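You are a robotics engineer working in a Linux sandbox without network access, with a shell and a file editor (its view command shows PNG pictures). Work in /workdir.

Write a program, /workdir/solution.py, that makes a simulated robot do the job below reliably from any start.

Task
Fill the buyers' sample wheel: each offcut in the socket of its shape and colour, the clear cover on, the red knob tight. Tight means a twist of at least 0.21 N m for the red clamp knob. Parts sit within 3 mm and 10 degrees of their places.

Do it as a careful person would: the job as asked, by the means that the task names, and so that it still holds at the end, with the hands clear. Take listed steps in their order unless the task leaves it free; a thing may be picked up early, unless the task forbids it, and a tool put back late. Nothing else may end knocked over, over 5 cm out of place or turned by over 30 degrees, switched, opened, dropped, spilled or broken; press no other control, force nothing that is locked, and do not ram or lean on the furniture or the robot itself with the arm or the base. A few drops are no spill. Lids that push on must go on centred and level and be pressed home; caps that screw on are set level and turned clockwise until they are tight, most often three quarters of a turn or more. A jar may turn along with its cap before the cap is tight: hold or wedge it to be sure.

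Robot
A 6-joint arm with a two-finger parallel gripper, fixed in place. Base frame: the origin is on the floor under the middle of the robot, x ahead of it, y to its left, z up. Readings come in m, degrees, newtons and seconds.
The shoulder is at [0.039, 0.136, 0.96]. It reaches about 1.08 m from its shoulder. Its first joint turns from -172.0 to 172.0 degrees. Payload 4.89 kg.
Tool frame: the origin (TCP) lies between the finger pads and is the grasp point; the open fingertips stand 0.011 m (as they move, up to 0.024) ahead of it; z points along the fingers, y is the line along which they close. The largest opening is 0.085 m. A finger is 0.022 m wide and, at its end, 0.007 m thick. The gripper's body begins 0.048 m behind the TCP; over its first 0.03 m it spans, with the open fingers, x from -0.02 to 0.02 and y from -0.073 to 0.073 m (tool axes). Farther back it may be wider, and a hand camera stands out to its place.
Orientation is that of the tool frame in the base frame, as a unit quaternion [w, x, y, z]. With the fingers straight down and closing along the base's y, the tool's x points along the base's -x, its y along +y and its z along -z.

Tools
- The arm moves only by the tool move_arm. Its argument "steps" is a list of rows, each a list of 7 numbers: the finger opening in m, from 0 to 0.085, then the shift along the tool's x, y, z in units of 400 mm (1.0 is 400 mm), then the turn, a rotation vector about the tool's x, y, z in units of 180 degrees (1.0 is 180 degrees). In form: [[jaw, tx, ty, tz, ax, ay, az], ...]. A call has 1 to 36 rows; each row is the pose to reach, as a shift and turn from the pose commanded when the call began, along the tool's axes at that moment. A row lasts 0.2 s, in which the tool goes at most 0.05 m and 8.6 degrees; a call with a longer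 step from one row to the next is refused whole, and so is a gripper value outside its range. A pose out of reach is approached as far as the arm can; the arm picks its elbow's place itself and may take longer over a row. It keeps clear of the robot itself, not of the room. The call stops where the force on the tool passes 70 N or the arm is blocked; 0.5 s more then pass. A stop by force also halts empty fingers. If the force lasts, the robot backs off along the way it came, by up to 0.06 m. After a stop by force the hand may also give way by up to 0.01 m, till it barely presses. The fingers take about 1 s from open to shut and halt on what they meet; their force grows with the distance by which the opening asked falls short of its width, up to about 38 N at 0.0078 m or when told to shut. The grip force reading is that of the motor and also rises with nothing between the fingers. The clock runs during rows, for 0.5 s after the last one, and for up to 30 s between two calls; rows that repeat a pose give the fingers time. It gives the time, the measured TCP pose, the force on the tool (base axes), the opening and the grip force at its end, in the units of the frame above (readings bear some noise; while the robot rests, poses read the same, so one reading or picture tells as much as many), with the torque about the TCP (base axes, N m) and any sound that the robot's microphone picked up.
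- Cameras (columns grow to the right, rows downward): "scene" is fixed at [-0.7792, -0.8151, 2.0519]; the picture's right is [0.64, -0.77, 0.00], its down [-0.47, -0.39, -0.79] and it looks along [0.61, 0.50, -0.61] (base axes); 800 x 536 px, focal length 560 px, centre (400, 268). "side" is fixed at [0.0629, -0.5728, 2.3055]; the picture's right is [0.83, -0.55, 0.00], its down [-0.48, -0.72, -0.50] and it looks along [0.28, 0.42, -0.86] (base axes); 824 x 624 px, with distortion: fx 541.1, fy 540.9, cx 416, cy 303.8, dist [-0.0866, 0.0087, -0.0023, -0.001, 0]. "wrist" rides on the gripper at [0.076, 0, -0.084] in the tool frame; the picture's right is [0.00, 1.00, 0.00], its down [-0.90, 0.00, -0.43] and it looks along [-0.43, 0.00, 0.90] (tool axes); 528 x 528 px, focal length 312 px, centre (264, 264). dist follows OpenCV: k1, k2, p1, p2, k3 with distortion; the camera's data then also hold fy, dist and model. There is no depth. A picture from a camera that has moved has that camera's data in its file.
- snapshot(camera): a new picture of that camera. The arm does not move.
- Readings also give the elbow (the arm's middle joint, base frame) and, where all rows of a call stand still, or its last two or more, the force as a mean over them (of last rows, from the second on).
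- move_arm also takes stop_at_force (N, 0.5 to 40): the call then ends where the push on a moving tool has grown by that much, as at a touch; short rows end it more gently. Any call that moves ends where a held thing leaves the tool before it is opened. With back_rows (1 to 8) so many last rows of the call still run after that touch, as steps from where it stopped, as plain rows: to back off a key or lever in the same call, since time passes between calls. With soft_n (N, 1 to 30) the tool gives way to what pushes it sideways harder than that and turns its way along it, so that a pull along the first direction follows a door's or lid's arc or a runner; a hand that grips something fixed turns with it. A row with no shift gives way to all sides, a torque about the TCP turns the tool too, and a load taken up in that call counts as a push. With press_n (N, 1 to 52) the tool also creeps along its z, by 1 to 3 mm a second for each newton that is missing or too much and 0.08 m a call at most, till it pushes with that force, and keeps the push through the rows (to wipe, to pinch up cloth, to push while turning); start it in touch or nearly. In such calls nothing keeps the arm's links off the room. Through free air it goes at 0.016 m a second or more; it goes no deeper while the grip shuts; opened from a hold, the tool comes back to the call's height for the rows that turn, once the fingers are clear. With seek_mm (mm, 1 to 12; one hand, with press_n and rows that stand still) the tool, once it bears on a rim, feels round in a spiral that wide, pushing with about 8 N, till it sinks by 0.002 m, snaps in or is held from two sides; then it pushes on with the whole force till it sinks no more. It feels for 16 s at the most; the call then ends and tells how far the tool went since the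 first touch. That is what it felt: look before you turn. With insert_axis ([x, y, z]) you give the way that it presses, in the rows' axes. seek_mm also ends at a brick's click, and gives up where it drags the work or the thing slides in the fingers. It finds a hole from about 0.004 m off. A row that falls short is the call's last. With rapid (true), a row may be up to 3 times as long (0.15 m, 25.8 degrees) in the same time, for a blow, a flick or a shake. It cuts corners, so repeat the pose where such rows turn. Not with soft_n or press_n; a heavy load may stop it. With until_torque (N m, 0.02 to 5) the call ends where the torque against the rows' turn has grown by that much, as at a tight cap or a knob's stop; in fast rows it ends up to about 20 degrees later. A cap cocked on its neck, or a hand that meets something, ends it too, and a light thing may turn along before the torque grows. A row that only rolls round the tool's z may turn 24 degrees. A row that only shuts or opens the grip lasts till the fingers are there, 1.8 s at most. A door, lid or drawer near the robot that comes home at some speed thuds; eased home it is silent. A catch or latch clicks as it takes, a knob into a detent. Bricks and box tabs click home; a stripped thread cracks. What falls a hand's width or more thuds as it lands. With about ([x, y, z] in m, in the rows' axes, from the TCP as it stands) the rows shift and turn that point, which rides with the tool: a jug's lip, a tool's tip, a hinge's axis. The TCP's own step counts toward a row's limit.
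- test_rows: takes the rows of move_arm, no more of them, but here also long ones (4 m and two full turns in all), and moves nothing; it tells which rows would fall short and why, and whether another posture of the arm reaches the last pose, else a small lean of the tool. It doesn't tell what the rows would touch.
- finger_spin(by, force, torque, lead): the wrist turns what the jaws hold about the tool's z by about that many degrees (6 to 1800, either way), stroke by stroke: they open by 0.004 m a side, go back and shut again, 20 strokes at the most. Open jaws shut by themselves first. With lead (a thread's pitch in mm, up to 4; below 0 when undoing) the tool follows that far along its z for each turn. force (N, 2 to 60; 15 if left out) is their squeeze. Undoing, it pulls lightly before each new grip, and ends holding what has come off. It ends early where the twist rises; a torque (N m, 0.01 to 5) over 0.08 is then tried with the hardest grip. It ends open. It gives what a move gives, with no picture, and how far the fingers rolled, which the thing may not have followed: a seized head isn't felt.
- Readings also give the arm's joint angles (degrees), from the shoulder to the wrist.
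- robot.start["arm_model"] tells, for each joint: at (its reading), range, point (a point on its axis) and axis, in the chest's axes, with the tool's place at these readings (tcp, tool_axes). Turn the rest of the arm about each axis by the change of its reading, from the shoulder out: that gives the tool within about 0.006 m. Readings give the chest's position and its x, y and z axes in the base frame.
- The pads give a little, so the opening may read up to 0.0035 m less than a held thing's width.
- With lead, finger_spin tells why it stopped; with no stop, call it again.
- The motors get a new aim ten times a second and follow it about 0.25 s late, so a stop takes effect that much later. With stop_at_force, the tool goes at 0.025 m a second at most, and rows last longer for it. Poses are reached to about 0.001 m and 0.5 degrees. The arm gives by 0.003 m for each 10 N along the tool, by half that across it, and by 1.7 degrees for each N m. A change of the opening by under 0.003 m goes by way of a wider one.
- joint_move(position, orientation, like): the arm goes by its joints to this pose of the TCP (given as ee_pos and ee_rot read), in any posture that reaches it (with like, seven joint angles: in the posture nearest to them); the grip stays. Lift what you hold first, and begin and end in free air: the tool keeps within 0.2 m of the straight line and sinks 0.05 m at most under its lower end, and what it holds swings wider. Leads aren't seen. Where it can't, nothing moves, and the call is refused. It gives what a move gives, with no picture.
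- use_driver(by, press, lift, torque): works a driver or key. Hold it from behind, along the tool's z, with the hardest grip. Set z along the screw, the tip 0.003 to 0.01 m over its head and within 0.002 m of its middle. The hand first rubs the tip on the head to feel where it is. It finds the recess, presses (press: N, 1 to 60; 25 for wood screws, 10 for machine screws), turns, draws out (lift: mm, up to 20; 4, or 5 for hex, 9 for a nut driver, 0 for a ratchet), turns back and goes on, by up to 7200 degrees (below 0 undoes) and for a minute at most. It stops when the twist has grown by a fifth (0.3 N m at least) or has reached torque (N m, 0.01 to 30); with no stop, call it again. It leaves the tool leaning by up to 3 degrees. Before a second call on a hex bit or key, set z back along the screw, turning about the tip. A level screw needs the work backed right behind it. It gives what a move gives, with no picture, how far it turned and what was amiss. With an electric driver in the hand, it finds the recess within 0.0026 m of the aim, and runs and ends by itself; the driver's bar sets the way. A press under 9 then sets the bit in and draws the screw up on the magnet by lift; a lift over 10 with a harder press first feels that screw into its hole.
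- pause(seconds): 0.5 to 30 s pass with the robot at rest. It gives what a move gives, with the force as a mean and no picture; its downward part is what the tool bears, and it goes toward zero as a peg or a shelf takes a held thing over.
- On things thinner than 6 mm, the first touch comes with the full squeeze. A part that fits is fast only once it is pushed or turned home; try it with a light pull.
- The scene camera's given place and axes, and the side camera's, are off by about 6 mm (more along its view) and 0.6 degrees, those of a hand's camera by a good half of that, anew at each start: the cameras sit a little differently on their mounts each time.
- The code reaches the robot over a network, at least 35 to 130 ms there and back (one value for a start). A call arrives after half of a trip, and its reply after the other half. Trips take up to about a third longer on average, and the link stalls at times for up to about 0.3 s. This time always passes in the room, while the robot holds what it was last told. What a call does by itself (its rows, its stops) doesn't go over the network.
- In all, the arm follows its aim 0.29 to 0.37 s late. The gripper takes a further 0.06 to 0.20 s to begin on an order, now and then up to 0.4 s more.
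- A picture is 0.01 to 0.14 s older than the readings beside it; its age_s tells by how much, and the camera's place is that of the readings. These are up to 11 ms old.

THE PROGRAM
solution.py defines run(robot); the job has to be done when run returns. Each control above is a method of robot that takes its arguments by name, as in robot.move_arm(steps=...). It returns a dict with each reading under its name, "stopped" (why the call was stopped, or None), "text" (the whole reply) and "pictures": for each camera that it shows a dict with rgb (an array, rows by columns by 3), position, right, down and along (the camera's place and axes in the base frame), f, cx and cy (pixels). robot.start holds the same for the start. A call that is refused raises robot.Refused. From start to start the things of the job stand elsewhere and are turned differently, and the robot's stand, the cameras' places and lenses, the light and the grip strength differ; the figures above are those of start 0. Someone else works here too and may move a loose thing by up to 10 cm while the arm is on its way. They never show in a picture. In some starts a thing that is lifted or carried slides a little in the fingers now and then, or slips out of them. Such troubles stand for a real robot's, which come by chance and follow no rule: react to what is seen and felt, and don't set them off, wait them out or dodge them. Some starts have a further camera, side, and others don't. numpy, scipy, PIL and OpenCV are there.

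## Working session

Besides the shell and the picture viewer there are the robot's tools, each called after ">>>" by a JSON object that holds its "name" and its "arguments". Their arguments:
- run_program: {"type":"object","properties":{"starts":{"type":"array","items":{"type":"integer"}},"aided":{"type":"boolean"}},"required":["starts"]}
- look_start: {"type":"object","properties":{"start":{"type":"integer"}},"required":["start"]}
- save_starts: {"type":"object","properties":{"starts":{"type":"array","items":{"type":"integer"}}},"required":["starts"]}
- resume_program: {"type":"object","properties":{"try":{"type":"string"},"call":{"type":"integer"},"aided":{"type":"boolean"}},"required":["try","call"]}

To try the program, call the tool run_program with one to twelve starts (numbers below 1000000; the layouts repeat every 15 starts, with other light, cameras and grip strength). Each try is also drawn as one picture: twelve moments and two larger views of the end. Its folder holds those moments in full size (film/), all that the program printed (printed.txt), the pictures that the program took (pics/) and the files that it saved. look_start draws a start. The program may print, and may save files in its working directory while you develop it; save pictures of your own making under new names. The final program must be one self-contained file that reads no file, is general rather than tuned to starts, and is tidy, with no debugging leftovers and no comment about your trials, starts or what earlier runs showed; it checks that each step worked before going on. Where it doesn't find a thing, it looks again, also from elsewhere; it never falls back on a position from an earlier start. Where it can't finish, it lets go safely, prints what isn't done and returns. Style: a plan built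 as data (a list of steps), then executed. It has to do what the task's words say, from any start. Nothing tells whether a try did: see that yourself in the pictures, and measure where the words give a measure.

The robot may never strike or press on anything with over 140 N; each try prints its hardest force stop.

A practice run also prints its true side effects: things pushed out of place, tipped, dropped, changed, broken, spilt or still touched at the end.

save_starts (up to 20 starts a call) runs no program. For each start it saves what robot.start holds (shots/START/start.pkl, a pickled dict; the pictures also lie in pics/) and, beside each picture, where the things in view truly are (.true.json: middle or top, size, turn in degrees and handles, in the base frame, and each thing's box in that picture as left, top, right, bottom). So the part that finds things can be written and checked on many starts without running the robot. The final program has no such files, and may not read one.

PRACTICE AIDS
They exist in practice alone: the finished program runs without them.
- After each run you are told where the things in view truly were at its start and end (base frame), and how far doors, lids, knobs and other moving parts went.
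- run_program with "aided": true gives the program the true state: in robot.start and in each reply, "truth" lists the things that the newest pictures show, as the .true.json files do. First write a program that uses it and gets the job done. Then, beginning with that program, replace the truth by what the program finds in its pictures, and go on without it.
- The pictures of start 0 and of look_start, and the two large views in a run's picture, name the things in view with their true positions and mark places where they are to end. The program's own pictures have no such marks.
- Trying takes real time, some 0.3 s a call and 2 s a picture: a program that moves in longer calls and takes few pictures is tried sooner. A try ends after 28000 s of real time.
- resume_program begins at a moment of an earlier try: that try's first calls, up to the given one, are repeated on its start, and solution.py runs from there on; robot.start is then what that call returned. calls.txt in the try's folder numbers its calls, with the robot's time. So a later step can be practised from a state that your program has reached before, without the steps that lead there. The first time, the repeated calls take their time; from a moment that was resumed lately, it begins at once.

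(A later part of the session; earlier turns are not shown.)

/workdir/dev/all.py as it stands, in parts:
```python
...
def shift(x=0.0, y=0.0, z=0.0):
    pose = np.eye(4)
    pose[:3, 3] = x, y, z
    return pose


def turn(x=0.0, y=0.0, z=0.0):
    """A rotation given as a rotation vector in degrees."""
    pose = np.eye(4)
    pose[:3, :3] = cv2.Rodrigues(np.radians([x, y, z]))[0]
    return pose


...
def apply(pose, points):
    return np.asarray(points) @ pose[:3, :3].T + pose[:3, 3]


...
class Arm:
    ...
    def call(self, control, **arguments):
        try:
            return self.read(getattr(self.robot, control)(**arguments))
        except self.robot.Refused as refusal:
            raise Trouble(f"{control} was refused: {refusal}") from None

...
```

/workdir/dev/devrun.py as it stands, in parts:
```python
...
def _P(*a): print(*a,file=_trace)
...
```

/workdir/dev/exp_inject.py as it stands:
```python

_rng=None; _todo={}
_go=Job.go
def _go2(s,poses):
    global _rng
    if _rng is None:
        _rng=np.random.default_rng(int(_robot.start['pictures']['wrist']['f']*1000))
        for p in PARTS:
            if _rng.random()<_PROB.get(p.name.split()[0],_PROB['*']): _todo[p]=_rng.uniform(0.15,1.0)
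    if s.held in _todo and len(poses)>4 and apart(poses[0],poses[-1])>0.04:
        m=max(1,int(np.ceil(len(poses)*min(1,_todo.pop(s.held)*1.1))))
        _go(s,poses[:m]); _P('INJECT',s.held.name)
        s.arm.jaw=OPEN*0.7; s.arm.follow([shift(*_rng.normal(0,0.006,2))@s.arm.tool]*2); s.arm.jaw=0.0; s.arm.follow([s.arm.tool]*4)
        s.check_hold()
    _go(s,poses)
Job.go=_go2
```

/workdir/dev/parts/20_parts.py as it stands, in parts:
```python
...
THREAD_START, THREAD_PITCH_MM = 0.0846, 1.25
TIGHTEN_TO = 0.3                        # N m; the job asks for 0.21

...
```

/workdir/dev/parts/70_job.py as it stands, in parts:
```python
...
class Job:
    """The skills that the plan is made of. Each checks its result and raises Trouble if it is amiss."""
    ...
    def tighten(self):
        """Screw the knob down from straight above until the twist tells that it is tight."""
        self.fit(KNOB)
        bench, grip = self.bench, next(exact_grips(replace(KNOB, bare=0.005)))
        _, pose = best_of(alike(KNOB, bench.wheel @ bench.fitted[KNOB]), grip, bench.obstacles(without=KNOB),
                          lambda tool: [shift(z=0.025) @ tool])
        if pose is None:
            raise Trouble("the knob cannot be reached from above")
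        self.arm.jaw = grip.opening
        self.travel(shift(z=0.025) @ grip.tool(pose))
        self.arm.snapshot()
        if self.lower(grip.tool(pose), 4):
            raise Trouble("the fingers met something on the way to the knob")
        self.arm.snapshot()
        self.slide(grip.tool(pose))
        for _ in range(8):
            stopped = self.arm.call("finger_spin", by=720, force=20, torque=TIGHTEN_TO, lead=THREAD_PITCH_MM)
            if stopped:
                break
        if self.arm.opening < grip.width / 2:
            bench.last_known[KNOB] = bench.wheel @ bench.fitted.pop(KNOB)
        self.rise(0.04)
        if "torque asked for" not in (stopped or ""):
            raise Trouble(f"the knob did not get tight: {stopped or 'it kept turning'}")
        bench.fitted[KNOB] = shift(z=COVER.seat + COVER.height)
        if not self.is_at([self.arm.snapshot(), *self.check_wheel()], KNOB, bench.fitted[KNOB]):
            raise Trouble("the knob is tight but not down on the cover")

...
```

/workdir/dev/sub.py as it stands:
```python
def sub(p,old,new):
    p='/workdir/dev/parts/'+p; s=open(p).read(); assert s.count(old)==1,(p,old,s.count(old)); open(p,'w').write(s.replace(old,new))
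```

>>> {"name": "resume_program", "arguments": {"try": "015_start62", "call": 281, "aided": true}}

```text
start 62: the program ran to its end; ended at 631 s after 6 calls; force stops 0; side effects: none; picture: runs/018_start62/film.png
truly, at the start (base frame, m): sample wheel middle [0.786, -0.268, 0.786], turned -90.0 degrees; brass hexagon middle [0.873, 0.137, 0.76], turned 139.0 degrees; aluminium square middle [0.944, -0.206, 0.76], turned 164.0 degrees; copper round middle [0.968, 0.06, 0.76], turned 138.0 degrees; cast iron pentagon middle [0.625, -0.289, 0.76], turned -27.0 degrees; nylon rod middle [0.779, -0.087, 0.764], turned -162.0 degrees; rusty steel flat middle [0.607, -0.209, 0.76], turned -38.0 degrees; zinc triangle middle [0.709, -0.015, 0.764], turned 71.0 degrees; bakelite oval middle [0.545, -0.089, 0.76], turned -38.0 degrees; lead half round middle [0.606, 0.061, 0.76], turned -106.0 degrees; clear cover disc middle [0.801, -0.596, 0.756], turned -74.0 degrees; red clamp knob middle [0.512, -0.381, 0.749], turned 112.0 degrees
truly, at the end (base frame, m): sample wheel middle [0.785, -0.268, 0.786], turned -90.0 degrees; brass hexagon middle [0.719, -0.268, 0.772], turned 90.0 degrees; aluminium square middle [0.735, -0.309, 0.772], turned 130.0 degrees; copper round middle [0.774, -0.332, 0.772], turned -157.0 degrees; cast iron pentagon middle [0.819, -0.324, 0.772], turned -40.0 degrees; nylon rod middle [0.848, -0.29, 0.772], turned 178.0 degrees; rusty steel flat middle [0.847, -0.245, 0.772], turned -70.0 degrees; zinc triangle middle [0.818, -0.208, 0.772], turned 30.0 degrees; bakelite oval middle [0.774, -0.203, 0.772], turned 9.0 degrees; lead half round middle [0.735, -0.226, 0.772], turned -130.0 degrees; clear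 cover disc middle [0.785, -0.267, 0.805], turned 105.0 degrees; red clamp knob middle [0.785, -0.268, 0.826], turned 124.0 degrees; offcut tray middle [0.78, -0.02, 0.746], turned -90.0 degrees; sample wheel leaflet middle [1.074, -0.281, 0.873], turned -88.0 degrees; cover tray middle [0.808, -0.58, 0.746], turned -91.0 degrees
0.45 None [0.7854, -0.2684, 0.8492] ['fingers rolled: 360.0', 'strokes: 4'] [-90.0, 125.0]
0.3 the twist at the wrist rose to the torque asked for [0.7855, -0.2684, 0.8493] ['fingers rolled: 0.0', 'strokes: 2'] [-90.0, 124.0]
0.26 the twist at the wrist rose to the torque asked for [0.7856, -0.2684, 0.8495] ['fingers rolled: 0.0', 'strokes: 2'] [-90.0, 124.0]
```

```bash
cd /workdir/dev; python - <<'E'
from sub import sub
sub('20_parts.py',"TIGHTEN_TO = 0.3                        # N m; the job asks for 0.21","TWISTS = (0.3,) * 5 + (0.27, 0.25, 0.25)    # N m, for two turns each; a weak grip may fall short of the first")
sub('70_job.py','''        for _ in range(8):
            stopped = self.arm.call("finger_spin", by=720, force=20, torque=TIGHTEN_TO, lead=THREAD_PITCH_MM)
''','''        for twist in TWISTS:
            stopped = self.arm.call("finger_spin", by=720, force=20, torque=twist, lead=THREAD_PITCH_MM)
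''')
E
cat > exp_wheel.py <<'E'

_ins=Job.insert; _n=[0]
def _ins2(s,goal):
    _n[0]+=1
    if _n[0]==_WHEN:
        r=np.random.default_rng(int(_robot.start['pictures']['wrist']['f']*1000)); a=r.uniform(-60,60)
        # belief is shifted toward the robot, as if the wheel had been pushed away
        d=apply(turn(z=a),[-r.uniform(0.02,0.045),0,0]); s.bench.wheel=shift(*d)@s.bench.wheel@turn(z=r.uniform(-15,15)); _P('INJECT wheel',d)
    return _ins(s,goal)
Job.insert=_ins2
E
cd ..; dev/build.sh; cat dev/exp_inject.py dev/exp_wheel.py >> solution.py; echo "_PROB={'*':0.25,'clear':0.6,'red':0.8}; _WHEN=1" >> solution.py
```

```text
1685 solution.py
```

>>> {"name": "run_program", "arguments": {"starts": [74,75,76,77,78,79,80,81], "aided": true}}

```text
start 74: the program ran to its end; ended at 1037 s after 572 calls; force stops 0; side effects: none; picture: runs/019_start74/film.png
truly, at the start (base frame, m): sample wheel middle [0.58, -0.309, 0.786], turned -6.0 degrees; brass hexagon middle [0.633, -0.114, 0.76], turned -138.0 degrees; aluminium square middle [1.039, -0.015, 0.76], turned -85.0 degrees; copper round middle [0.916, -0.028, 0.76], turned 53.0 degrees; cast iron pentagon middle [0.795, -0.375, 0.76], turned -73.0 degrees; nylon rod middle [0.684, -0.063, 0.764], turned -161.0 degrees; rusty steel flat middle [0.893, -0.343, 0.76], turned -111.0 degrees; zinc triangle middle [0.69, 0.011, 0.764], turned -65.0 degrees; bakelite oval middle [0.804, 0.152, 0.76], turned -100.0 degrees; lead half round middle [0.823, -0.309, 0.76], turned -176.0 degrees; clear cover disc middle [0.794, -0.549, 0.756], turned -90.0 degrees; red clamp knob middle [0.74, -0.771, 0.749], turned -28.0 degrees
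truly, at the end (base frame, m): sample wheel middle [0.58, -0.309, 0.786], turned -6.0 degrees; brass hexagon middle [0.574, -0.375, 0.772], turned -125.0 degrees; aluminium square middle [0.618, -0.363, 0.772], turned -144.0 degrees; copper round middle [0.643, -0.327, 0.772], turned 21.0 degrees; cast iron pentagon middle [0.641, -0.282, 0.772], turned -103.0 degrees; nylon rod middle [0.608, -0.25, 0.772], turned 167.0 degrees; rusty steel flat middle [0.563, -0.245, 0.772], turned 15.0 degrees; zinc triangle middle [0.529, -0.273, 0.772], turned -125.0 degrees; bakelite oval middle [0.515, -0.315, 0.772], turned 95.0 degrees; lead half round middle [0.534, -0.354, 0.772], turned 135.0 degrees; clear cover disc middle [0.581, -0.309, 0.805], turned 19.0 degrees; red clamp knob middle [0.58, -0.309, 0.826], turned 131.0 degrees; cover tray middle [0.78, -0.575, 0.746], turned -90.0 degrees; offcut tray middle [0.773, -0.05, 0.746], turned -88.0 degrees
the copper round in its socket: the wheel is not where it was
the nylon rod in its socket: the nylon rod left the fingers
the lead half round in its socket: the lead half round left the fingers
the clear cover on: the clear cover left the fingers
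done: the wheel is filled and clamped
cpu 135 calls 573

start 75: the program ran to its end; ended at 1583 s after 749 calls; force stops 0; side effects: none; picture: runs/019_start75/film.png
truly, at the start (base frame, m): sample wheel middle [0.859, -0.336, 0.786], turned -82.0 degrees; brass hexagon middle [0.841, 0.005, 0.764], turned -147.0 degrees; aluminium square middle [0.765, -0.095, 0.764], turned -158.0 degrees; copper round middle [0.655, -0.149, 0.76], turned -42.0 degrees; cast iron pentagon middle [0.963, -0.164, 0.76], turned -77.0 degrees; nylon rod middle [0.85, -0.162, 0.764], turned 146.0 degrees; rusty steel flat middle [0.918, -0.051, 0.764], turned -65.0 degrees; zinc triangle middle [0.562, -0.154, 0.76], turned 1.0 degrees; bakelite oval middle [1.02, 0.016, 0.76], turned 114.0 degrees; lead half round middle [0.79, 0.035, 0.764], turned 15.0 degrees; clear cover disc middle [0.852, -0.65, 0.756], turned -20.0 degrees; red clamp knob middle [0.684, -0.501, 0.749], turned -59.0 degrees
truly, at the end (base frame, m): sample wheel middle [0.859, -0.336, 0.786], turned -82.0 degrees; brass hexagon middle [0.794, -0.346, 0.772], turned -142.0 degrees; aluminium square middle [0.816, -0.385, 0.772], turned 138.0 degrees; copper round middle [0.857, -0.402, 0.772], turned -43.0 degrees; cast iron pentagon middle [0.901, -0.388, 0.772], turned -106.0 degrees; nylon rod middle [0.924, -0.35, 0.772], turned 75.0 degrees; rusty steel flat middle [0.917, -0.305, 0.772], turned 118.0 degrees; zinc triangle middle [0.887, -0.275, 0.772], turned -82.0 degrees; bakelite oval middle [0.838, -0.274, 0.772], turned -161.0 degrees; lead half round middle [0.804, -0.301, 0.772], turned -122.0 degrees; clear cover disc middle [0.86, -0.336, 0.805], turned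 -4.0 degrees; red clamp knob middle [0.859, -0.336, 0.826], turned -66.0 degrees; offcut tray middle [0.833, -0.067, 0.746], turned -87.0 degrees
the copper round in its socket: the wheel is not where it was
the nylon rod in its socket: the nylon rod left the fingers
the nylon rod in its socket: the nylon rod did not get to its place
the nylon rod in its socket: the nylon rod did not get to its place
the lead half round in its socket: the lead half round left the fingers
the bakelite oval in its socket: there is no clear way for the arm
the clear cover on: the clear cover left the fingers
done: the wheel is filled and clamped
cpu 357 calls 750

start 76: the program ran to its end; ended at 1223 s after 666 calls; force stops 0; side effects: none; picture: runs/019_start76/film.png
truly, at the start (base frame, m): sample wheel middle [0.899, -0.271, 0.786], turned -94.0 degrees; brass hexagon middle [1.057, 0.042, 0.76], turned -113.0 degrees; aluminium square middle [0.635, 0.089, 0.76], turned 79.0 degrees; copper round middle [0.958, -0.122, 0.76], turned 72.0 degrees; cast iron pentagon middle [0.707, -0.211, 0.76], turned 128.0 degrees; nylon rod middle [0.739, 0.086, 0.76], turned -151.0 degrees; rusty steel flat middle [0.812, -0.043, 0.764], turned -16.0 degrees; zinc triangle middle [0.875, -0.016, 0.764], turned -44.0 degrees; bakelite oval middle [0.904, -0.119, 0.76], turned -144.0 degrees; lead half round middle [0.69, -0.028, 0.76], turned -75.0 degrees; clear cover disc middle [0.894, -0.499, 0.756], turned -90.0 degrees; red clamp knob middle [0.747, -0.46, 0.749], turned -19.0 degrees; offcut tray middle [0.88, 0.03, 0.746], turned -90.0 degrees
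truly, at the end (base frame, m): sample wheel middle [0.899, -0.271, 0.786], turned -94.0 degrees; brass hexagon middle [0.833, -0.267, 0.772], turned -96.0 degrees; aluminium square middle [0.847, -0.31, 0.772], turned -145.0 degrees; copper round middle [0.884, -0.335, 0.772], turned 58.0 degrees; cast iron pentagon middle [0.927, -0.33, 0.772], turned 98.0 degrees; nylon rod middle [0.959, -0.297, 0.772], turned 121.0 degrees; rusty steel flat middle [0.963, -0.253, 0.772], turned 105.0 degrees; zinc triangle middle [0.938, -0.217, 0.772], turned -94.0 degrees; bakelite oval middle [0.892, -0.206, 0.772], turned -172.0 degrees; lead half round middle [0.852, -0.227, 0.772], turned 45.0 degrees; clear cover disc middle [0.899, -0.271, 0.805], turned -27.0 degrees; red clamp knob middle [0.899, -0.271, 0.826], turned -68.0 degrees; offcut tray middle [0.88, 0.03, 0.746], turned -90.0 degrees
the copper round in its socket: the wheel is not where it was
the aluminium square in its socket: the aluminium square left the fingers
the aluminium square in its socket: the aluminium square left the fingers
solution.py:795: RuntimeWarning: invalid value encountered in divide
  edges, colour = (total / np.maximum(shown, least * count) for total, shown, count in (edges, colour))
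the brass hexagon in its socket: the brass hexagon has slid too far in the fingers
the brass hexagon in its socket: the brass hexagon left the fingers
the nylon rod in its socket: the nylon rod left the fingers
the cast iron pentagon in its socket: the cast iron pentagon left the fingers
the lead half round in its socket: the lead half round left the fingers
the clear cover on: the clear cover left the fingers
done: the wheel is filled and clamped
cpu 197 calls 667

start 77: the program ran to its end; ended at 945 s after 492 calls; force stops 0; side effects: none; picture: runs/019_start77/film.png
truly, at the start (base frame, m): sample wheel middle [0.786, -0.268, 0.786], turned -90.0 degrees; brass hexagon middle [0.873, 0.137, 0.76], turned 139.0 degrees; aluminium square middle [0.944, -0.206, 0.76], turned 164.0 degrees; copper round middle [0.968, 0.06, 0.76], turned 138.0 degrees; cast iron pentagon middle [0.625, -0.289, 0.76], turned -27.0 degrees; nylon rod middle [0.779, -0.087, 0.764], turned -162.0 degrees; rusty steel flat middle [0.607, -0.209, 0.76], turned -38.0 degrees; zinc triangle middle [0.709, -0.015, 0.764], turned 71.0 degrees; bakelite oval middle [0.545, -0.089, 0.76], turned -38.0 degrees; lead half round middle [0.606, 0.061, 0.76], turned -106.0 degrees; clear cover disc middle [0.801, -0.596, 0.756], turned -74.0 degrees; red clamp knob middle [0.512, -0.381, 0.749], turned 112.0 degrees
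truly, at the end (base frame, m): sample wheel middle [0.785, -0.268, 0.786], turned -90.0 degrees; brass hexagon middle [0.72, -0.268, 0.772], turned 88.0 degrees; aluminium square middle [0.736, -0.31, 0.772], turned 130.0 degrees; copper round middle [0.773, -0.333, 0.772], turned -156.0 degrees; cast iron pentagon middle [0.819, -0.324, 0.772], turned -41.0 degrees; nylon rod middle [0.847, -0.29, 0.772], turned -7.0 degrees; rusty steel flat middle [0.847, -0.245, 0.772], turned -71.0 degrees; zinc triangle middle [0.817, -0.209, 0.772], turned 29.0 degrees; bakelite oval middle [0.774, -0.203, 0.772], turned 11.0 degrees; lead half round middle [0.736, -0.227, 0.772], turned 49.0 degrees; clear cover disc middle [0.785, -0.268, 0.805], turned 81.0 degrees; red clamp knob middle [0.785, -0.268, 0.826], turned 147.0 degrees; offcut tray middle [0.78, -0.02, 0.746], turned -90.0 degrees
the copper round in its socket: the wheel is not where it was
the nylon rod in its socket: the nylon rod left the fingers
the lead half round in its socket: the lead half round left the fingers
the clear cover on: the clear cover left the fingers
done: the wheel is filled and clamped
cpu 114 calls 493

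start 78: the program ran to its end; ended at 854 s after 471 calls; force stops 0; side effects: none; picture: runs/019_start78/film.png
truly, at the start (base frame, m): sample wheel middle [0.702, -0.27, 0.786], turned -89.0 degrees; brass hexagon middle [0.674, 0.186, 0.76], turned 3.0 degrees; aluminium square middle [0.932, 0.022, 0.76], turned 28.0 degrees; copper round middle [0.692, -0.056, 0.764], turned 105.0 degrees; cast iron pentagon middle [0.498, -0.1, 0.76], turned 17.0 degrees; nylon rod middle [0.88, -0.014, 0.76], turned -59.0 degrees; rusty steel flat middle [0.615, -0.104, 0.76], turned 177.0 degrees; zinc triangle middle [0.663, 0.06, 0.764], turned 107.0 degrees; bakelite oval middle [0.497, 0.079, 0.76], turned 172.0 degrees; lead half round middle [0.566, 0.087, 0.76], turned 141.0 degrees; clear cover disc middle [0.744, -0.496, 0.756], turned -92.0 degrees; red clamp knob middle [0.539, -0.647, 0.749], turned 86.0 degrees; offcut tray middle [0.73, 0.03, 0.746], turned -90.0 degrees
truly, at the end (base frame, m): sample wheel middle [0.702, -0.27, 0.786], turned -89.0 degrees; brass hexagon middle [0.636, -0.271, 0.772], turned -30.0 degrees; aluminium square middle [0.652, -0.314, 0.772], turned -49.0 degrees; copper round middle [0.692, -0.335, 0.772], turned 82.0 degrees; cast iron pentagon middle [0.735, -0.325, 0.772], turned 32.0 degrees; nylon rod middle [0.764, -0.292, 0.772], turned -83.0 degrees; rusty steel flat middle [0.764, -0.247, 0.772], turned 111.0 degrees; zinc triangle middle [0.732, -0.21, 0.772], turned 31.0 degrees; bakelite oval middle [0.689, -0.205, 0.772], turned -169.0 degrees; lead half round middle [0.651, -0.23, 0.772], turned -128.0 degrees; clear cover disc middle [0.702, -0.27, 0.805], turned -38.0 degrees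; red clamp knob middle [0.702, -0.27, 0.826], turned 102.0 degrees; sample wheel leaflet middle [0.995, -0.275, 0.873], turned -96.0 degrees; offcut tray middle [0.73, 0.03, 0.746], turned -90.0 degrees; cover tray middle [0.729, -0.521, 0.746], turned -92.0 degrees
the copper round in its socket: the wheel is not where it was
the nylon rod in its socket: the nylon rod left the fingers
the lead half round in its socket: the lead half round left the fingers
the clear cover on: the clear cover left the fingers
done: the wheel is filled and clamped
cpu 79 calls 472

start 79: the program ran to its end; ended at 857 s after 466 calls; force stops 0; side effects: none; picture: runs/019_start79/film.png
truly, at the start (base frame, m): sample wheel middle [0.787, -0.274, 0.786], turned -91.0 degrees; brass hexagon middle [0.959, 0.149, 0.76], turned 107.0 degrees; aluminium square middle [0.906, -0.006, 0.764], turned 105.0 degrees; copper round middle [0.675, 0.056, 0.76], turned -141.0 degrees; cast iron pentagon middle [0.93, -0.236, 0.76], turned 177.0 degrees; nylon rod middle [0.966, -0.163, 0.76], turned -58.0 degrees; rusty steel flat middle [0.978, -0.035, 0.76], turned -73.0 degrees; zinc triangle middle [0.977, 0.03, 0.76], turned 162.0 degrees; bakelite oval middle [0.91, 0.142, 0.76], turned 68.0 degrees; lead half round middle [0.602, -0.092, 0.76], turned -82.0 degrees; clear cover disc middle [0.852, -0.602, 0.756], turned -78.0 degrees; red clamp knob middle [0.687, -0.63, 0.749], turned -161.0 degrees
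truly, at the end (base frame, m): sample wheel middle [0.787, -0.274, 0.786], turned -91.0 degrees; brass hexagon middle [0.721, -0.272, 0.772], turned -151.0 degrees; aluminium square middle [0.736, -0.315, 0.772], turned 39.0 degrees; copper round middle [0.775, -0.338, 0.772], turned 178.0 degrees; cast iron pentagon middle [0.819, -0.332, 0.772], turned 172.0 degrees; nylon rod middle [0.849, -0.298, 0.772], turned 60.0 degrees; rusty steel flat middle [0.849, -0.252, 0.772], turned 109.0 degrees; zinc triangle middle [0.824, -0.217, 0.772], turned -90.0 degrees; bakelite oval middle [0.776, -0.209, 0.772], turned 10.0 degrees; lead half round middle [0.738, -0.231, 0.772], turned -130.0 degrees; clear cover disc middle [0.787, -0.273, 0.805], turned 177.0 degrees; red clamp knob middle [0.787, -0.274, 0.826], turned -147.0 degrees; offcut tray middle [0.83, -0.02, 0.746], turned -90.0 degrees
the copper round in its socket: the wheel is not where it was
the nylon rod in its socket: the nylon rod left the fingers
the lead half round in its socket: the lead half round left the fingers
the clear cover on: the clear cover left the fingers
done: the wheel is filled and clamped
cpu 80 calls 467

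start 80: the program ran to its end; ended at 888 s after 496 calls; force stops 0; side effects: none; picture: runs/019_start80/film.png
truly, at the start (base frame, m): sample wheel middle [0.668, -0.271, 0.786], turned -5.0 degrees; brass hexagon middle [0.833, -0.223, 0.76], turned 120.0 degrees; aluminium square middle [0.623, -0.102, 0.76], turned 171.0 degrees; copper round middle [0.731, -0.088, 0.764], turned 115.0 degrees; cast iron pentagon middle [0.883, 0.142, 0.76], turned -65.0 degrees; nylon rod middle [0.88, -0.174, 0.76], turned -179.0 degrees; rusty steel flat middle [0.601, 0.046, 0.76], turned 167.0 degrees; zinc triangle middle [0.782, -0.001, 0.764], turned -128.0 degrees; bakelite oval middle [0.813, 0.05, 0.764], turned 171.0 degrees; lead half round middle [0.839, -0.398, 0.76], turned 17.0 degrees; clear cover disc middle [0.781, -0.536, 0.756], turned -94.0 degrees; red clamp knob middle [0.645, -0.746, 0.749], turned 127.0 degrees
truly, at the end (base frame, m): sample wheel middle [0.668, -0.271, 0.786], turned -5.0 degrees; brass hexagon middle [0.662, -0.337, 0.772], turned 115.0 degrees; aluminium square middle [0.705, -0.325, 0.772], turned 125.0 degrees; copper round middle [0.731, -0.288, 0.772], turned 95.0 degrees; cast iron pentagon middle [0.729, -0.243, 0.772], turned -100.0 degrees; nylon rod middle [0.696, -0.212, 0.772], turned -24.0 degrees; rusty steel flat middle [0.652, -0.207, 0.772], turned -165.0 degrees; zinc triangle middle [0.616, -0.234, 0.772], turned -126.0 degrees; bakelite oval middle [0.602, -0.276, 0.772], turned 94.0 degrees; lead half round middle [0.621, -0.316, 0.772], turned 135.0 degrees; clear cover disc middle [0.668, -0.271, 0.805], turned -65.0 degrees; red clamp knob middle [0.668, -0.271, 0.826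], turned -58.0 degrees; offcut tray middle [0.78, -0.02, 0.746], turned -90.0 degrees; cover tray middle [0.765, -0.561, 0.746], turned -94.0 degrees
the copper round in its socket: the wheel is not where it was
the nylon rod in its socket: the nylon rod left the fingers
the lead half round in its socket: the lead half round left the fingers
the clear cover on: the clear cover left the fingers
done: the wheel is filled and clamped
cpu 100 calls 497

start 81: the program ran to its end; ended at 1025 s after 550 calls; force stops 0; side effects: none; picture: runs/019_start81/film.png
truly, at the start (base frame, m): sample wheel middle [0.729, -0.294, 0.786], turned -89.0 degrees; brass hexagon middle [0.566, -0.371, 0.76], turned 107.0 degrees; aluminium square middle [0.642, -0.074, 0.764], turned 168.0 degrees; copper round middle [0.639, -0.031, 0.764], turned -34.0 degrees; cast iron pentagon middle [0.564, 0.058, 0.76], turned -177.0 degrees; nylon rod middle [0.829, 0.168, 0.76], turned -121.0 degrees; rusty steel flat middle [0.788, -0.02, 0.764], turned -7.0 degrees; zinc triangle middle [0.69, -0.009, 0.764], turned 50.0 degrees; bakelite oval middle [0.939, -0.042, 0.76], turned -85.0 degrees; lead half round middle [0.791, -0.159, 0.76], turned -15.0 degrees; clear cover disc middle [0.753, -0.586, 0.756], turned -89.0 degrees; red clamp knob middle [0.58, -0.459, 0.749], turned 137.0 degrees; offcut tray middle [0.73, -0.02, 0.746], turned -90.0 degrees
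truly, at the end (base frame, m): sample wheel middle [0.729, -0.294, 0.786], turned -89.0 degrees; brass hexagon middle [0.663, -0.295, 0.772], turned 151.0 degrees; aluminium square middle [0.679, -0.337, 0.772], turned 132.0 degrees; copper round middle [0.718, -0.359, 0.772], turned -12.0 degrees; cast iron pentagon middle [0.762, -0.352, 0.772], turned 177.0 degrees; nylon rod middle [0.791, -0.315, 0.772], turned -64.0 degrees; rusty steel flat middle [0.79, -0.27, 0.772], turned -69.0 degrees; zinc triangle middle [0.758, -0.234, 0.772], turned 33.0 degrees; bakelite oval middle [0.715, -0.23, 0.772], turned 11.0 degrees; lead half round middle [0.678, -0.253, 0.772], turned -129.0 degrees; clear cover disc middle [0.728, -0.294, 0.805], turned -64.0 degrees; red clamp knob middle [0.729, -0.294, 0.826], turned 154.0 degrees; offcut tray middle [0.734, -0.019, 0.746], turned -90.0 degrees; sample wheel leaflet middle [1.002, -0.302, 0.873], turned -92.0 degrees
the copper round in its socket: the wheel is not where it was
the nylon rod in its socket: the nylon rod left the fingers
the nylon rod in its socket: the nylon rod did not get to its place
the lead half round in its socket: the lead half round left the fingers
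the clear cover on: the clear cover left the fingers
done: the wheel is filled and clamped
cpu 130 calls 551
```

```bash
cd /workdir
awk '/^  #/{n=$1} /PRINT|INJECT|plan_move|find_fallen|set_down/{print n, $0}' runs/019_start75/trace.txt | grep -v NONE | sed -n '/INJECT nylon/,/cast iron/p' | sed 's/yaw [-0-9.]* //g; s/nylon ro[d]* //; s/  */ /g' | cut -c1-130
```

```text
#202 INJECT nylon rod
#206 PRINT the in its socket: the nylon rod left the fingers
#215 find_fallen m 1.19 [ 904.3 -202.6 748. ] tilt 90.0 TRUE [0.903, -0.202, 0.748] tilt 90
#215 plan_move cost 45 exact 0 w 40.0 o 53.7 lean 42
#234 find_fallen m 1.18 [ 890.8 -189.3 748. ] tilt 90.0 TRUE [0.89, -0.189, 0.748] tilt 90
#234 plan_move cost 62 exact 0 w 40.0 o 53.1 lean 37
#253 find_fallen m 1.22 [ 875. -184.9 749.5] tilt 82.9 TRUE [0.875, -0.184, 0.748] tilt 90
#253 plan_move cost 96 exact 0 w 13.9 o 34.5 lean 44
#272 find_fallen m 1.21 [ 880.7 -185.5 748.5] tilt 88.5 TRUE [0.88, -0.185, 0.748] tilt 90
#272 plan_move cost 193 exact 0 w 40.1 o 49.0 lean 16
#291 find_fallen m 1.23 [ 875.5 -185.6 748.9] tilt 89.6 TRUE [0.876, -0.185, 0.748] tilt 90
#291 plan_move cost 100 exact 0 w 40.0 o 47.8 lean 14
#310 find_fallen m 1.18 [ 890.8 -183.6 748.8] tilt 89.4 TRUE [0.891, -0.183, 0.748] tilt 90
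#310 plan_move cost 150 exact 0 w 40.0 o 51.5 lean 11
#321 PRINT the in its socket: the nylon rod did not get to its place
#334 find_fallen m 1.21 [ 890.6 -187.9 749. ] tilt 90.0 TRUE [0.891, -0.188, 0.748] tilt 90
#334 plan_move cost 151 exact 0 w 40.0 o 51.0 lean 11
#354 find_fallen m 1.20 [ 890.5 -187.5 749.4] tilt 90.0 TRUE [0.891, -0.187, 0.748] tilt 90
#354 plan_move cost 85 exact 0 w 40.0 o 53.5 lean 16
#373 find_fallen m 1.16 [ 873.7 -187.7 748.5] tilt 90.0 TRUE [0.873, -0.187, 0.748] tilt 90
#373 plan_move cost 71 exact 0 w 40.0 o 53.3 lean 28
#392 find_fallen m 1.16 [ 857.5 -186.1 748.5] tilt 88.5 TRUE [0.857, -0.186, 0.748] tilt 90
#392 plan_move cost 134 exact 0 w 40.0 o 49.2 lean 27
#412 find_fallen m 1.14 [ 840.6 -191.1 748. ] tilt 90.0 TRUE [0.84, -0.191, 0.748] tilt 90
#412 plan_move cost 42 exact 0 w 40.0 o 46.0 lean 37
#430 set_down done
#430 plan_move cost 18 exact 0 w 15.8 o 26.8 lean 53
#448 set_down done
#448 plan_move cost 10 exact 1 w 16.0 o 27.0 lean 10
#470 PRINT the in its socket: the nylon rod did not get to its place
#476 plan_move cast iron pentagon cost 15 exact 1 w 23.5 o 34.5 lean 10
```

```bash
cd /workdir; awk '/^  #/{n=$1} /PRINT|INJECT|plan_move|find_fallen|set_down/{print n, $0}' runs/019_start81/trace.txt | grep -v NONE | sed -n '/INJECT nylon/,/cast iron/p' | sed 's/yaw [-0-9.]* //g; s/nylon ro[d]* //; s/  */ /g' | cut -c1-130; grep -n -B7 "no clear way" runs/019_start75/trace.txt | cut -c1-170
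```

```text
#175 INJECT nylon rod
#179 PRINT the in its socket: the nylon rod left the fingers
#188 find_fallen m 1.18 [816.9 -28.5 751.9] tilt 90.0 TRUE [0.817, -0.029, 0.752] tilt 90
#188 plan_move cost 23 exact 0 w 40.0 o 51.1 lean 53
#205 find_fallen m 1.17 [816.9 -28.4 752. ] tilt 90.0 TRUE [0.817, -0.029, 0.752] tilt 90
#205 plan_move cost 25 exact 0 w 40.0 o 51.0 lean 46
#225 find_fallen m 1.19 [821.8 -14.5 751.9] tilt 90.0 TRUE [0.822, -0.014, 0.752] tilt 90
#225 plan_move cost 34 exact 0 w 40.0 o 51.0 lean 33
#245 find_fallen m 1.12 [824.6 -0.2 752. ] tilt 90.0 TRUE [0.825, 0.001, 0.752] tilt 90
#245 plan_move cost 24 exact 0 w 40.0 o 51.0 lean 49
#265 find_fallen m 1.17 [828. -0.3 751.9] tilt 90.0 TRUE [0.828, 0.0, 0.752] tilt 90
#265 plan_move cost 53 exact 0 w 40.0 o 51.0 lean 22
#283 set_down done
#283 plan_move cost 19 exact 0 w 15.7 o 26.7 lean 50
#301 set_down done
#301 plan_move cost 0 exact 1 w 16.0 o 27.0 lean 0
#323 PRINT the in its socket: the nylon rod did not get to its place
#328 plan_move cast iron pentagon cost 0 exact 1 w 23.5 o 34.5 lean 0
916-plan_move bakelite oval cost 36 exact 1 w 17.0 o 28.0 lean 36
917-  #570 move_arm 36  t 1153.1 [1.0038, 0.0332, 0.8576] F [0.7, -0.1, 0.4] w 0.0284 0.1 
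918-  #571 move_arm 1  t 1154.1 [1.0107, 0.0423, 0.8555] F [0.1, 0.0, 0.1] w 0.0284 0.2 
919-  #572 snapshot
920-sightings bakelite 0.93 [1020.   16.]
921-verify bakelite m 1.02 d [-0.9  0.4 -0. ] [1021.4   16.4  760. ] yaw 106.4 tilt 0.0 TRUE [1.02, 0.016, 0.76] yaw 114.0 tilt 0
922-verify bakelite m 1.00 d [-0.3  0.3  0. ] [1020.    16.5  760. ] yaw 112.1 tilt 0.0 TRUE [1.02, 0.016, 0.76] yaw 114.0 tilt 0
923:PRINT the bakelite oval in its socket: there is no clear way for the arm
```

```bash
cd /workdir; cat dev/build.sh; wc -l dev/parts/*.py; cat dev/parts/10_head.py dev/parts/20_parts.py dev/parts/30_arm.py
```

```text
#!/bin/bash
cd /workdir; cat dev/parts/*.py > solution.py
if [ "$1" != final ]; then cat dev/devrun.py >> solution.py; fi
python -c "import ast;ast.parse(open('/workdir/solution.py').read())"; wc -l solution.py
  107 dev/parts/10_head.py
   69 dev/parts/20_parts.py
  149 dev/parts/30_arm.py
  265 dev/parts/40_view.py
  180 dev/parts/50_find.py
  147 dev/parts/55_fallen.py
  250 dev/parts/60_room.py
  463 dev/parts/70_job.py
 1630 total
"""Fill the buyers' sample wheel: nine offcuts, the clear cover, the red clamp knob.

The wrist camera surveys the bench and is calibrated on the wheel's labels. Every part is then
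located by fitting its model to the pictures, gripped with as little lean as reach and room
allow, checked in the hand, and lowered into its place under force control.
Lengths are in metres, angles in degrees, poses are 4 x 4 matrices in the base frame.
"""
from dataclasses import dataclass, replace
from functools import cache
from itertools import islice, product

import cv2
import numpy as np
from scipy.spatial.transform import Rotation


class Trouble(Exception):
    """A step did not work out; the text says what was seen or felt."""


class Slipped(Trouble):
    """The part is no longer between the fingers."""


# ---------------------------------------------------------------------------- poses

def shift(x=0.0, y=0.0, z=0.0):
    pose = np.eye(4)
    pose[:3, 3] = x, y, z
    return pose


def turn(x=0.0, y=0.0, z=0.0):
    """A rotation given as a rotation vector in degrees."""
    pose = np.eye(4)
    pose[:3, :3] = cv2.Rodrigues(np.radians([x, y, z]))[0]
    return pose


def pose_of(position, axes):
    pose = shift(*position)
    pose[:3, :3] = axes
    return pose


def inverse(pose):
    return pose_of(-pose[:3, :3].T @ pose[:3, 3], pose[:3, :3].T)


def apply(pose, points):
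    return np.asarray(points) @ pose[:3, :3].T + pose[:3, 3]


def rotation_vector(pose):
    return Rotation.from_matrix(pose[:3, :3]).as_rotvec(degrees=True)


def heading(vector):
    return np.degrees(np.arctan2(vector[1], vector[0]))


def wrap(angle, period=360.0):
    return (angle + period / 2) % period - period / 2


def tilt(pose):
    """Angle between a pose's z axis and the vertical."""
    return np.degrees(np.arccos(np.clip(pose[2, 2], -1, 1)))


def apart(a, b):
    """Horizontal distance between two poses."""
    return np.hypot(*(a[:2, 3] - b[:2, 3]))


def norm(vectors):
    return np.sqrt((np.asarray(vectors) ** 2).sum(-1))


def unit(vectors):
    return vectors / np.maximum(norm(vectors), 1e-12)[..., None]


def cross(a, b):
    return np.array([a[1] * b[2] - a[2] * b[1], a[2] * b[0] - a[0] * b[2], a[0] * b[1] - a[1] * b[0]])


def circle(radius, count):
    angles = np.radians(90 + np.arange(count) * 360 / count)
    return radius * np.c_[np.cos(angles), np.sin(angles)]


def rectangle(width, depth):
    return np.array([[1, 1], [-1, 1], [-1, -1], [1, -1]]) * [width / 2, depth / 2]


def grown(outline, margin):
    """A convex outline with its sides moved outward."""
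    normals = unit(np.roll(outline, -1, 0) - outline)[:, ::-1] * [1, -1]
    before = np.roll(normals, 1, 0)
    return outline + margin * (normals + before) / (1 + (normals * before).sum(1, keepdims=True))


def at_height(outline, z):
    return np.c_[outline, np.full(len(outline), z)]


# ---------------------------------------------------------------------------- the parts

BENCH = 0.74
BENCH_TINT = (-0.19, -0.12, 0)          # a tint is log(R/G), log(B/G), log brightness over the bench's
TRAY_SIZE, TRAY_FLOOR, TRAY_RIM = (0.215, 0.235), 0.004, 0.012
LEAFLET_WIDTH, LEAFLET_DEPTH, LEAFLET_HEIGHT = 0.42, 0.193, 0.265
# The wheel, in its own frame: the origin is on the bench under the post.
WHEEL_RADIUS, WHEEL_TOP, COLLAR_TOP, SOCKET_CIRCLE = 0.108, 0.012, 0.026, 0.066
COLLAR_WALL, SHOULDER_TOP, STUD_TOP = 0.0042, 0.053, 0.092
LABEL_CIRCLE, LABEL_SIZE = 0.097, (0.045, 0.0145)
THREAD_START, THREAD_PITCH_MM = 0.0846, 1.25
TWISTS = (0.3,) * 5 + (0.27, 0.25, 0.25)    # N m, for two turns each; a weak grip may fall short of the first


@dataclass(eq=False)
class Part:
    """A convex prism; its frame has the origin in the middle of its foot and z along its axis."""
    name: str
    outline: np.ndarray                 # counterclockwise
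    height: float
    symmetry: int                       # equal orientations in a full turn; 0 for a round part
    tint: tuple
    seat: float                         # height of its foot when it has been put on the wheel
    rim: float                          # height of what its foot has to get past on the way there
    socket: float | None = None         # bearing of its socket on the wheel
    grips: tuple = (0,)                 # turns of the closing line from the part's y
    bare: float = 0.017                 # the fingers keep this far above its foot
    bevel: float = 0.0
    boss: float = 0.0                   # height of a narrower step at its foot
    bore: float = 0.0                   # radius of a hole along its axis
    flange: float = 0.0                 # radius of a disc round its foot
    sunk: float = 0.0                   # height of what is left out when it is matched with a picture


def offcut(name, outline, symmetry, tint, socket, grips=(0,)):
    return Part(name, outline, 0.04, symmetry, tint, WHEEL_TOP, COLLAR_TOP, socket, grips, bevel=0.0007)


HALF_ROUND = np.array([[0.014 * np.cos(a), 0.014 * np.sin(a) - 0.007] for a in np.linspace(0, np.pi, 11)])
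OFFCUTS = [                             # in the order that the leaflet shows
    offcut("copper round", circle(0.011, 20), 0, (0.5, -0.54, 0.05), -10),
    offcut("aluminium square", rectangle(0.02, 0.02), 4, (0, 0, 0.55), -50),
    offcut("brass hexagon", circle(0.0127, 6)[::-1, ::-1], 6, (0.2, -0.77, 0.15), -90),
    offcut("rusty steel flat", rectangle(0.026, 0.014), 2, (0.42, -0.33, -0.1), 110, (0, 90)),
    offcut("nylon rod", circle(0.008, 16), 0, (0, 0, 0.72), 70),
    offcut("cast iron pentagon", circle(0.013, 5), 5, (0.02, 0, -0.4), 30),
    offcut("lead half round", HALF_ROUND, 1, (-0.11, 0.17, 0.15), 230),
    offcut("bakelite oval", circle(1, 20) * [0.014, 0.0085], 2, (0.92, -0.12, -0.1), 190),
    offcut("zinc triangle", circle(0.0152, 3), 3, (0, 0, 0.3), 150)]
COVER = Part("clear cover", circle(0.015, 24), 0.024, 0, (0, 0, -0.43), SHOULDER_TOP, STUD_TOP,
             bare=0.0065, bore=0.0045, flange=0.082)
KNOB = Part("red clamp knob", circle(0.016, 24), 0.018, 0, (0.9, -0.18, 0), THREAD_START, STUD_TOP,
            bare=0.003, boss=0.005, bore=0.0042)
PARTS = [*OFFCUTS, COVER, KNOB]


@cache
def upper(part):
    """An offcut without its lower half, which a collar of the same colour hides or mimics."""
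    return replace(part, sunk=part.height / 2) if part in OFFCUTS else part


def socket_frame(part):
    """The seated part in the wheel's frame; an offcut's y points at the post."""
    if part.socket is None:
        return shift(z=part.seat)
    return turn(z=part.socket) @ shift(SOCKET_CIRCLE, 0, part.seat) @ turn(z=90)


# ---------------------------------------------------------------------------- the arm

DOWN = turn(y=180)                      # fingers straight down, closing along the base's y
ARM_BASE = np.array([0.06, 0.0, 0.96])  # where the first two joint axes meet
UPPER_ARM, FOREARM, WRIST_OFFSET, WRIST_LINK, HAND_LENGTH = 0.425, 0.392, 0.134, 0.1, 0.242
LOWEST_JOINTS = np.array([-165, -85, 14, -60, 25, -171])
HIGHEST_JOINTS = np.array([165, 105, 158, 265, 155, 171])
OPEN = 0.085
PAD = shift(z=0.013)                    # about where the pads pinch a part, in the tool frame
NOMINAL_CAMERA = shift(0.077, 0, -0.0857) @ turn(y=-25.5) @ turn(z=90)


def wrist_chain(tool):
    """Joint angles (elbow up) for a tool pose, and the centres of wrist and elbow."""
    along = tool[:3, 2]
    wrist = tool[:3, 3] - HAND_LENGTH * along - ARM_BASE
    q1 = np.arctan2(wrist[1], wrist[0]) - np.arcsin(min(1, WRIST_OFFSET / np.hypot(*wrist[:2])))
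    ahead, left = np.array([np.cos(q1), np.sin(q1), 0]), np.array([-np.sin(q1), np.cos(q1), 0])
    link = unit(cross(along, left))
    inner = wrist - WRIST_LINK * link
    out, up = inner @ ahead, inner[2]
    bend = (out ** 2 + up ** 2 - UPPER_ARM ** 2 - FOREARM ** 2) / (2 * UPPER_ARM * FOREARM)
    q3 = np.arccos(np.clip(bend, -1, 1))
    q2 = np.arctan2(out, up) - np.arctan2(FOREARM * np.sin(q3), UPPER_ARM + FOREARM * np.cos(q3))
    q4 = q2 + q3 + np.arctan2(link[2], link @ ahead)
    q5 = np.arccos(-along @ left)
    zero = cross(link, along)
    q6 = np.arctan2(cross(zero, tool[:3, 1]) @ along, zero @ tool[:3, 1])
    forearm_end = inner - (WRIST_OFFSET - 0.007) * left
    elbow = UPPER_ARM * (np.sin(q2) * ahead + [0, 0, np.cos(q2)])
    centres = np.array([wrist, inner, forearm_end, elbow]) + ARM_BASE
    return np.degrees([q1, q2, q3, q4, q5, q6]), centres


def reachable(tool, slack=0.0):
    joints = wrist_chain(tool)[0]
    return bool(np.all(joints > LOWEST_JOINTS - slack) and np.all(joints < HIGHEST_JOINTS + slack))


def fingertips_ahead(opening):
    """How far the fingertips stand ahead of the TCP; they swing on links of 57 mm."""
    return 0.024 - 0.057 + np.sqrt(0.057 ** 2 - (opening / 2 - 0.006) ** 2)


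def lattice(xs, ys, zs, radius):
    return np.array([[x, y, z, radius] for x in xs for y in ys for z in zs])


def hand_spheres(opening):
    """The gripper and its camera as spheres (x, y, z, radius) in the tool frame."""
    tip, pad = fingertips_ahead(opening), opening / 2
    sides = np.array([-1, 1])
    return np.vstack([
        lattice([-0.0085, 0, 0.0085], sides * (pad + 0.0037), tip - np.array([0.003, 0.009, 0.015]), 0.0037),
        lattice([-0.006, 0.006], sides * (pad + 0.006), tip - np.array([0.023, 0.032]), 0.0065),
        lattice([-0.007, 0.007], sides * (pad + 0.012), [tip - 0.046], 0.012),
        lattice([-0.006, 0.006], sides * (pad + 0.021), [tip - 0.056], 0.013),
        lattice([0], np.linspace(-1, 1, 5) * (0.04 + pad / 3), [-0.068], 0.022),
        lattice([0], sides * 0.04, [-0.095], 0.025),
        lattice([0], [0], [-0.11, -0.15, -0.19], 0.045),
        lattice([0.082], sides * 0.01, [-0.097], 0.028),
        lattice([0.055], [0], [-0.125], 0.022)])


def arm_spheres(tool):
    wrist, inner, forearm_end, elbow = wrist_chain(tool)[1]
    centres = [wrist, inner, (inner + forearm_end) / 2, *np.linspace(forearm_end, elbow, 6)]
    return np.c_[centres, np.full(len(centres), 0.062)]


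def placed(pose, spheres):
    return np.c_[apply(pose, spheres[:, :3]), spheres[:, 3]]


def lean_and_spin(tool):
    """A tool pose as position, lean away from straight down, and spin within the wrist's range."""
    axis = cross([0, 0, -1], tool[:3, 2])
    lean = unit(axis) * np.degrees(np.arctan2(norm(axis), -tool[2, 2]))
    spin = heading((turn(*-lean) @ tool)[:3, 1]) - 90
    joints = wrist_chain(tool)[0]
    around = joints[0] - joints[5]
    return np.r_[tool[:3, 3], lean, around + wrap(spin - around)]


def between(start, goal, step):
    """Poses from start (left out) to goal along a straight line, each one row apart."""
    a, b = lean_and_spin(start), lean_and_spin(goal)
    turning = norm(b[3:6] - a[3:6]) + abs(b[6] - a[6])
    count = int(max(1, np.ceil(norm(b[:3] - a[:3]) / step), np.ceil(turning / 7.5)))
    return [shift(*v[:3]) @ turn(*v[3:6]) @ turn(z=v[6]) @ DOWN for v in np.linspace(a, b, count + 1)[1:]]


def camera_pose(picture):
    axes = np.c_[picture["right"], picture["down"], picture["along"]]
    return pose_of(picture["position"], Rotation.from_matrix(axes).as_matrix())


class Arm:
    """Moves the tool through poses and keeps its latest readings."""

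    def __init__(self, robot):
        self.robot = robot
        self.jaw = OPEN
        self.mount = np.eye(4)          # true camera pose relative to the reported one
        self.camera_samples, self.bench_tints = [], []
        self.read(robot.start)

    def read(self, reply):
        w, x, y, z = reply["ee_rot"]
        self.measured = pose_of(reply["ee_pos"], Rotation.from_quat([x, y, z, w]).as_matrix())
        self.tool = self.measured
        self.opening = reply["grip_width"]
        self.reply = reply
        return reply["stopped"]

    def call(self, control, **arguments):
        try:
            return self.read(getattr(self.robot, control)(**arguments))
        except self.robot.Refused as refusal:
            raise Trouble(f"{control} was refused: {refusal}") from None

    def follow(self, poses, **options):
        """Run through the poses; returns why the arm stopped early, if it did."""
        for first in range(0, len(poses), 36):
            steps = [inverse(self.tool) @ pose for pose in poses[first:first + 36]]
            rows = [[self.jaw, *map(float, step[:3, 3] / 0.4), *map(float, rotation_vector(step) / 180)]
                    for step in steps]
            if stopped := self.call("move_arm", steps=rows, **options):
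                return stopped
        return None

    def line(self, goal, step=0.025, **options):
        return self.follow(between(self.tool, goal, step), **options)

    def set_jaw(self, opening):
        self.jaw = float(np.clip(opening, 0, OPEN))
        self.follow([self.tool])

    def snapshot(self):
        """A wrist picture. Its camera pose is steadier than the TCP reading and refines it."""
        picture = self.robot.snapshot(camera="wrist")["pictures"]["wrist"]
        reported = camera_pose(picture)
        self.camera_samples.append(inverse(self.measured) @ reported)
        samples = np.array(self.camera_samples)
        in_tool = pose_of(samples[:, :3, 3].mean(0), Rotation.from_matrix(samples[:, :3, :3]).mean().as_matrix())
        self.tool = reported @ inverse(in_tool)
        return View(picture, reported, self)
```

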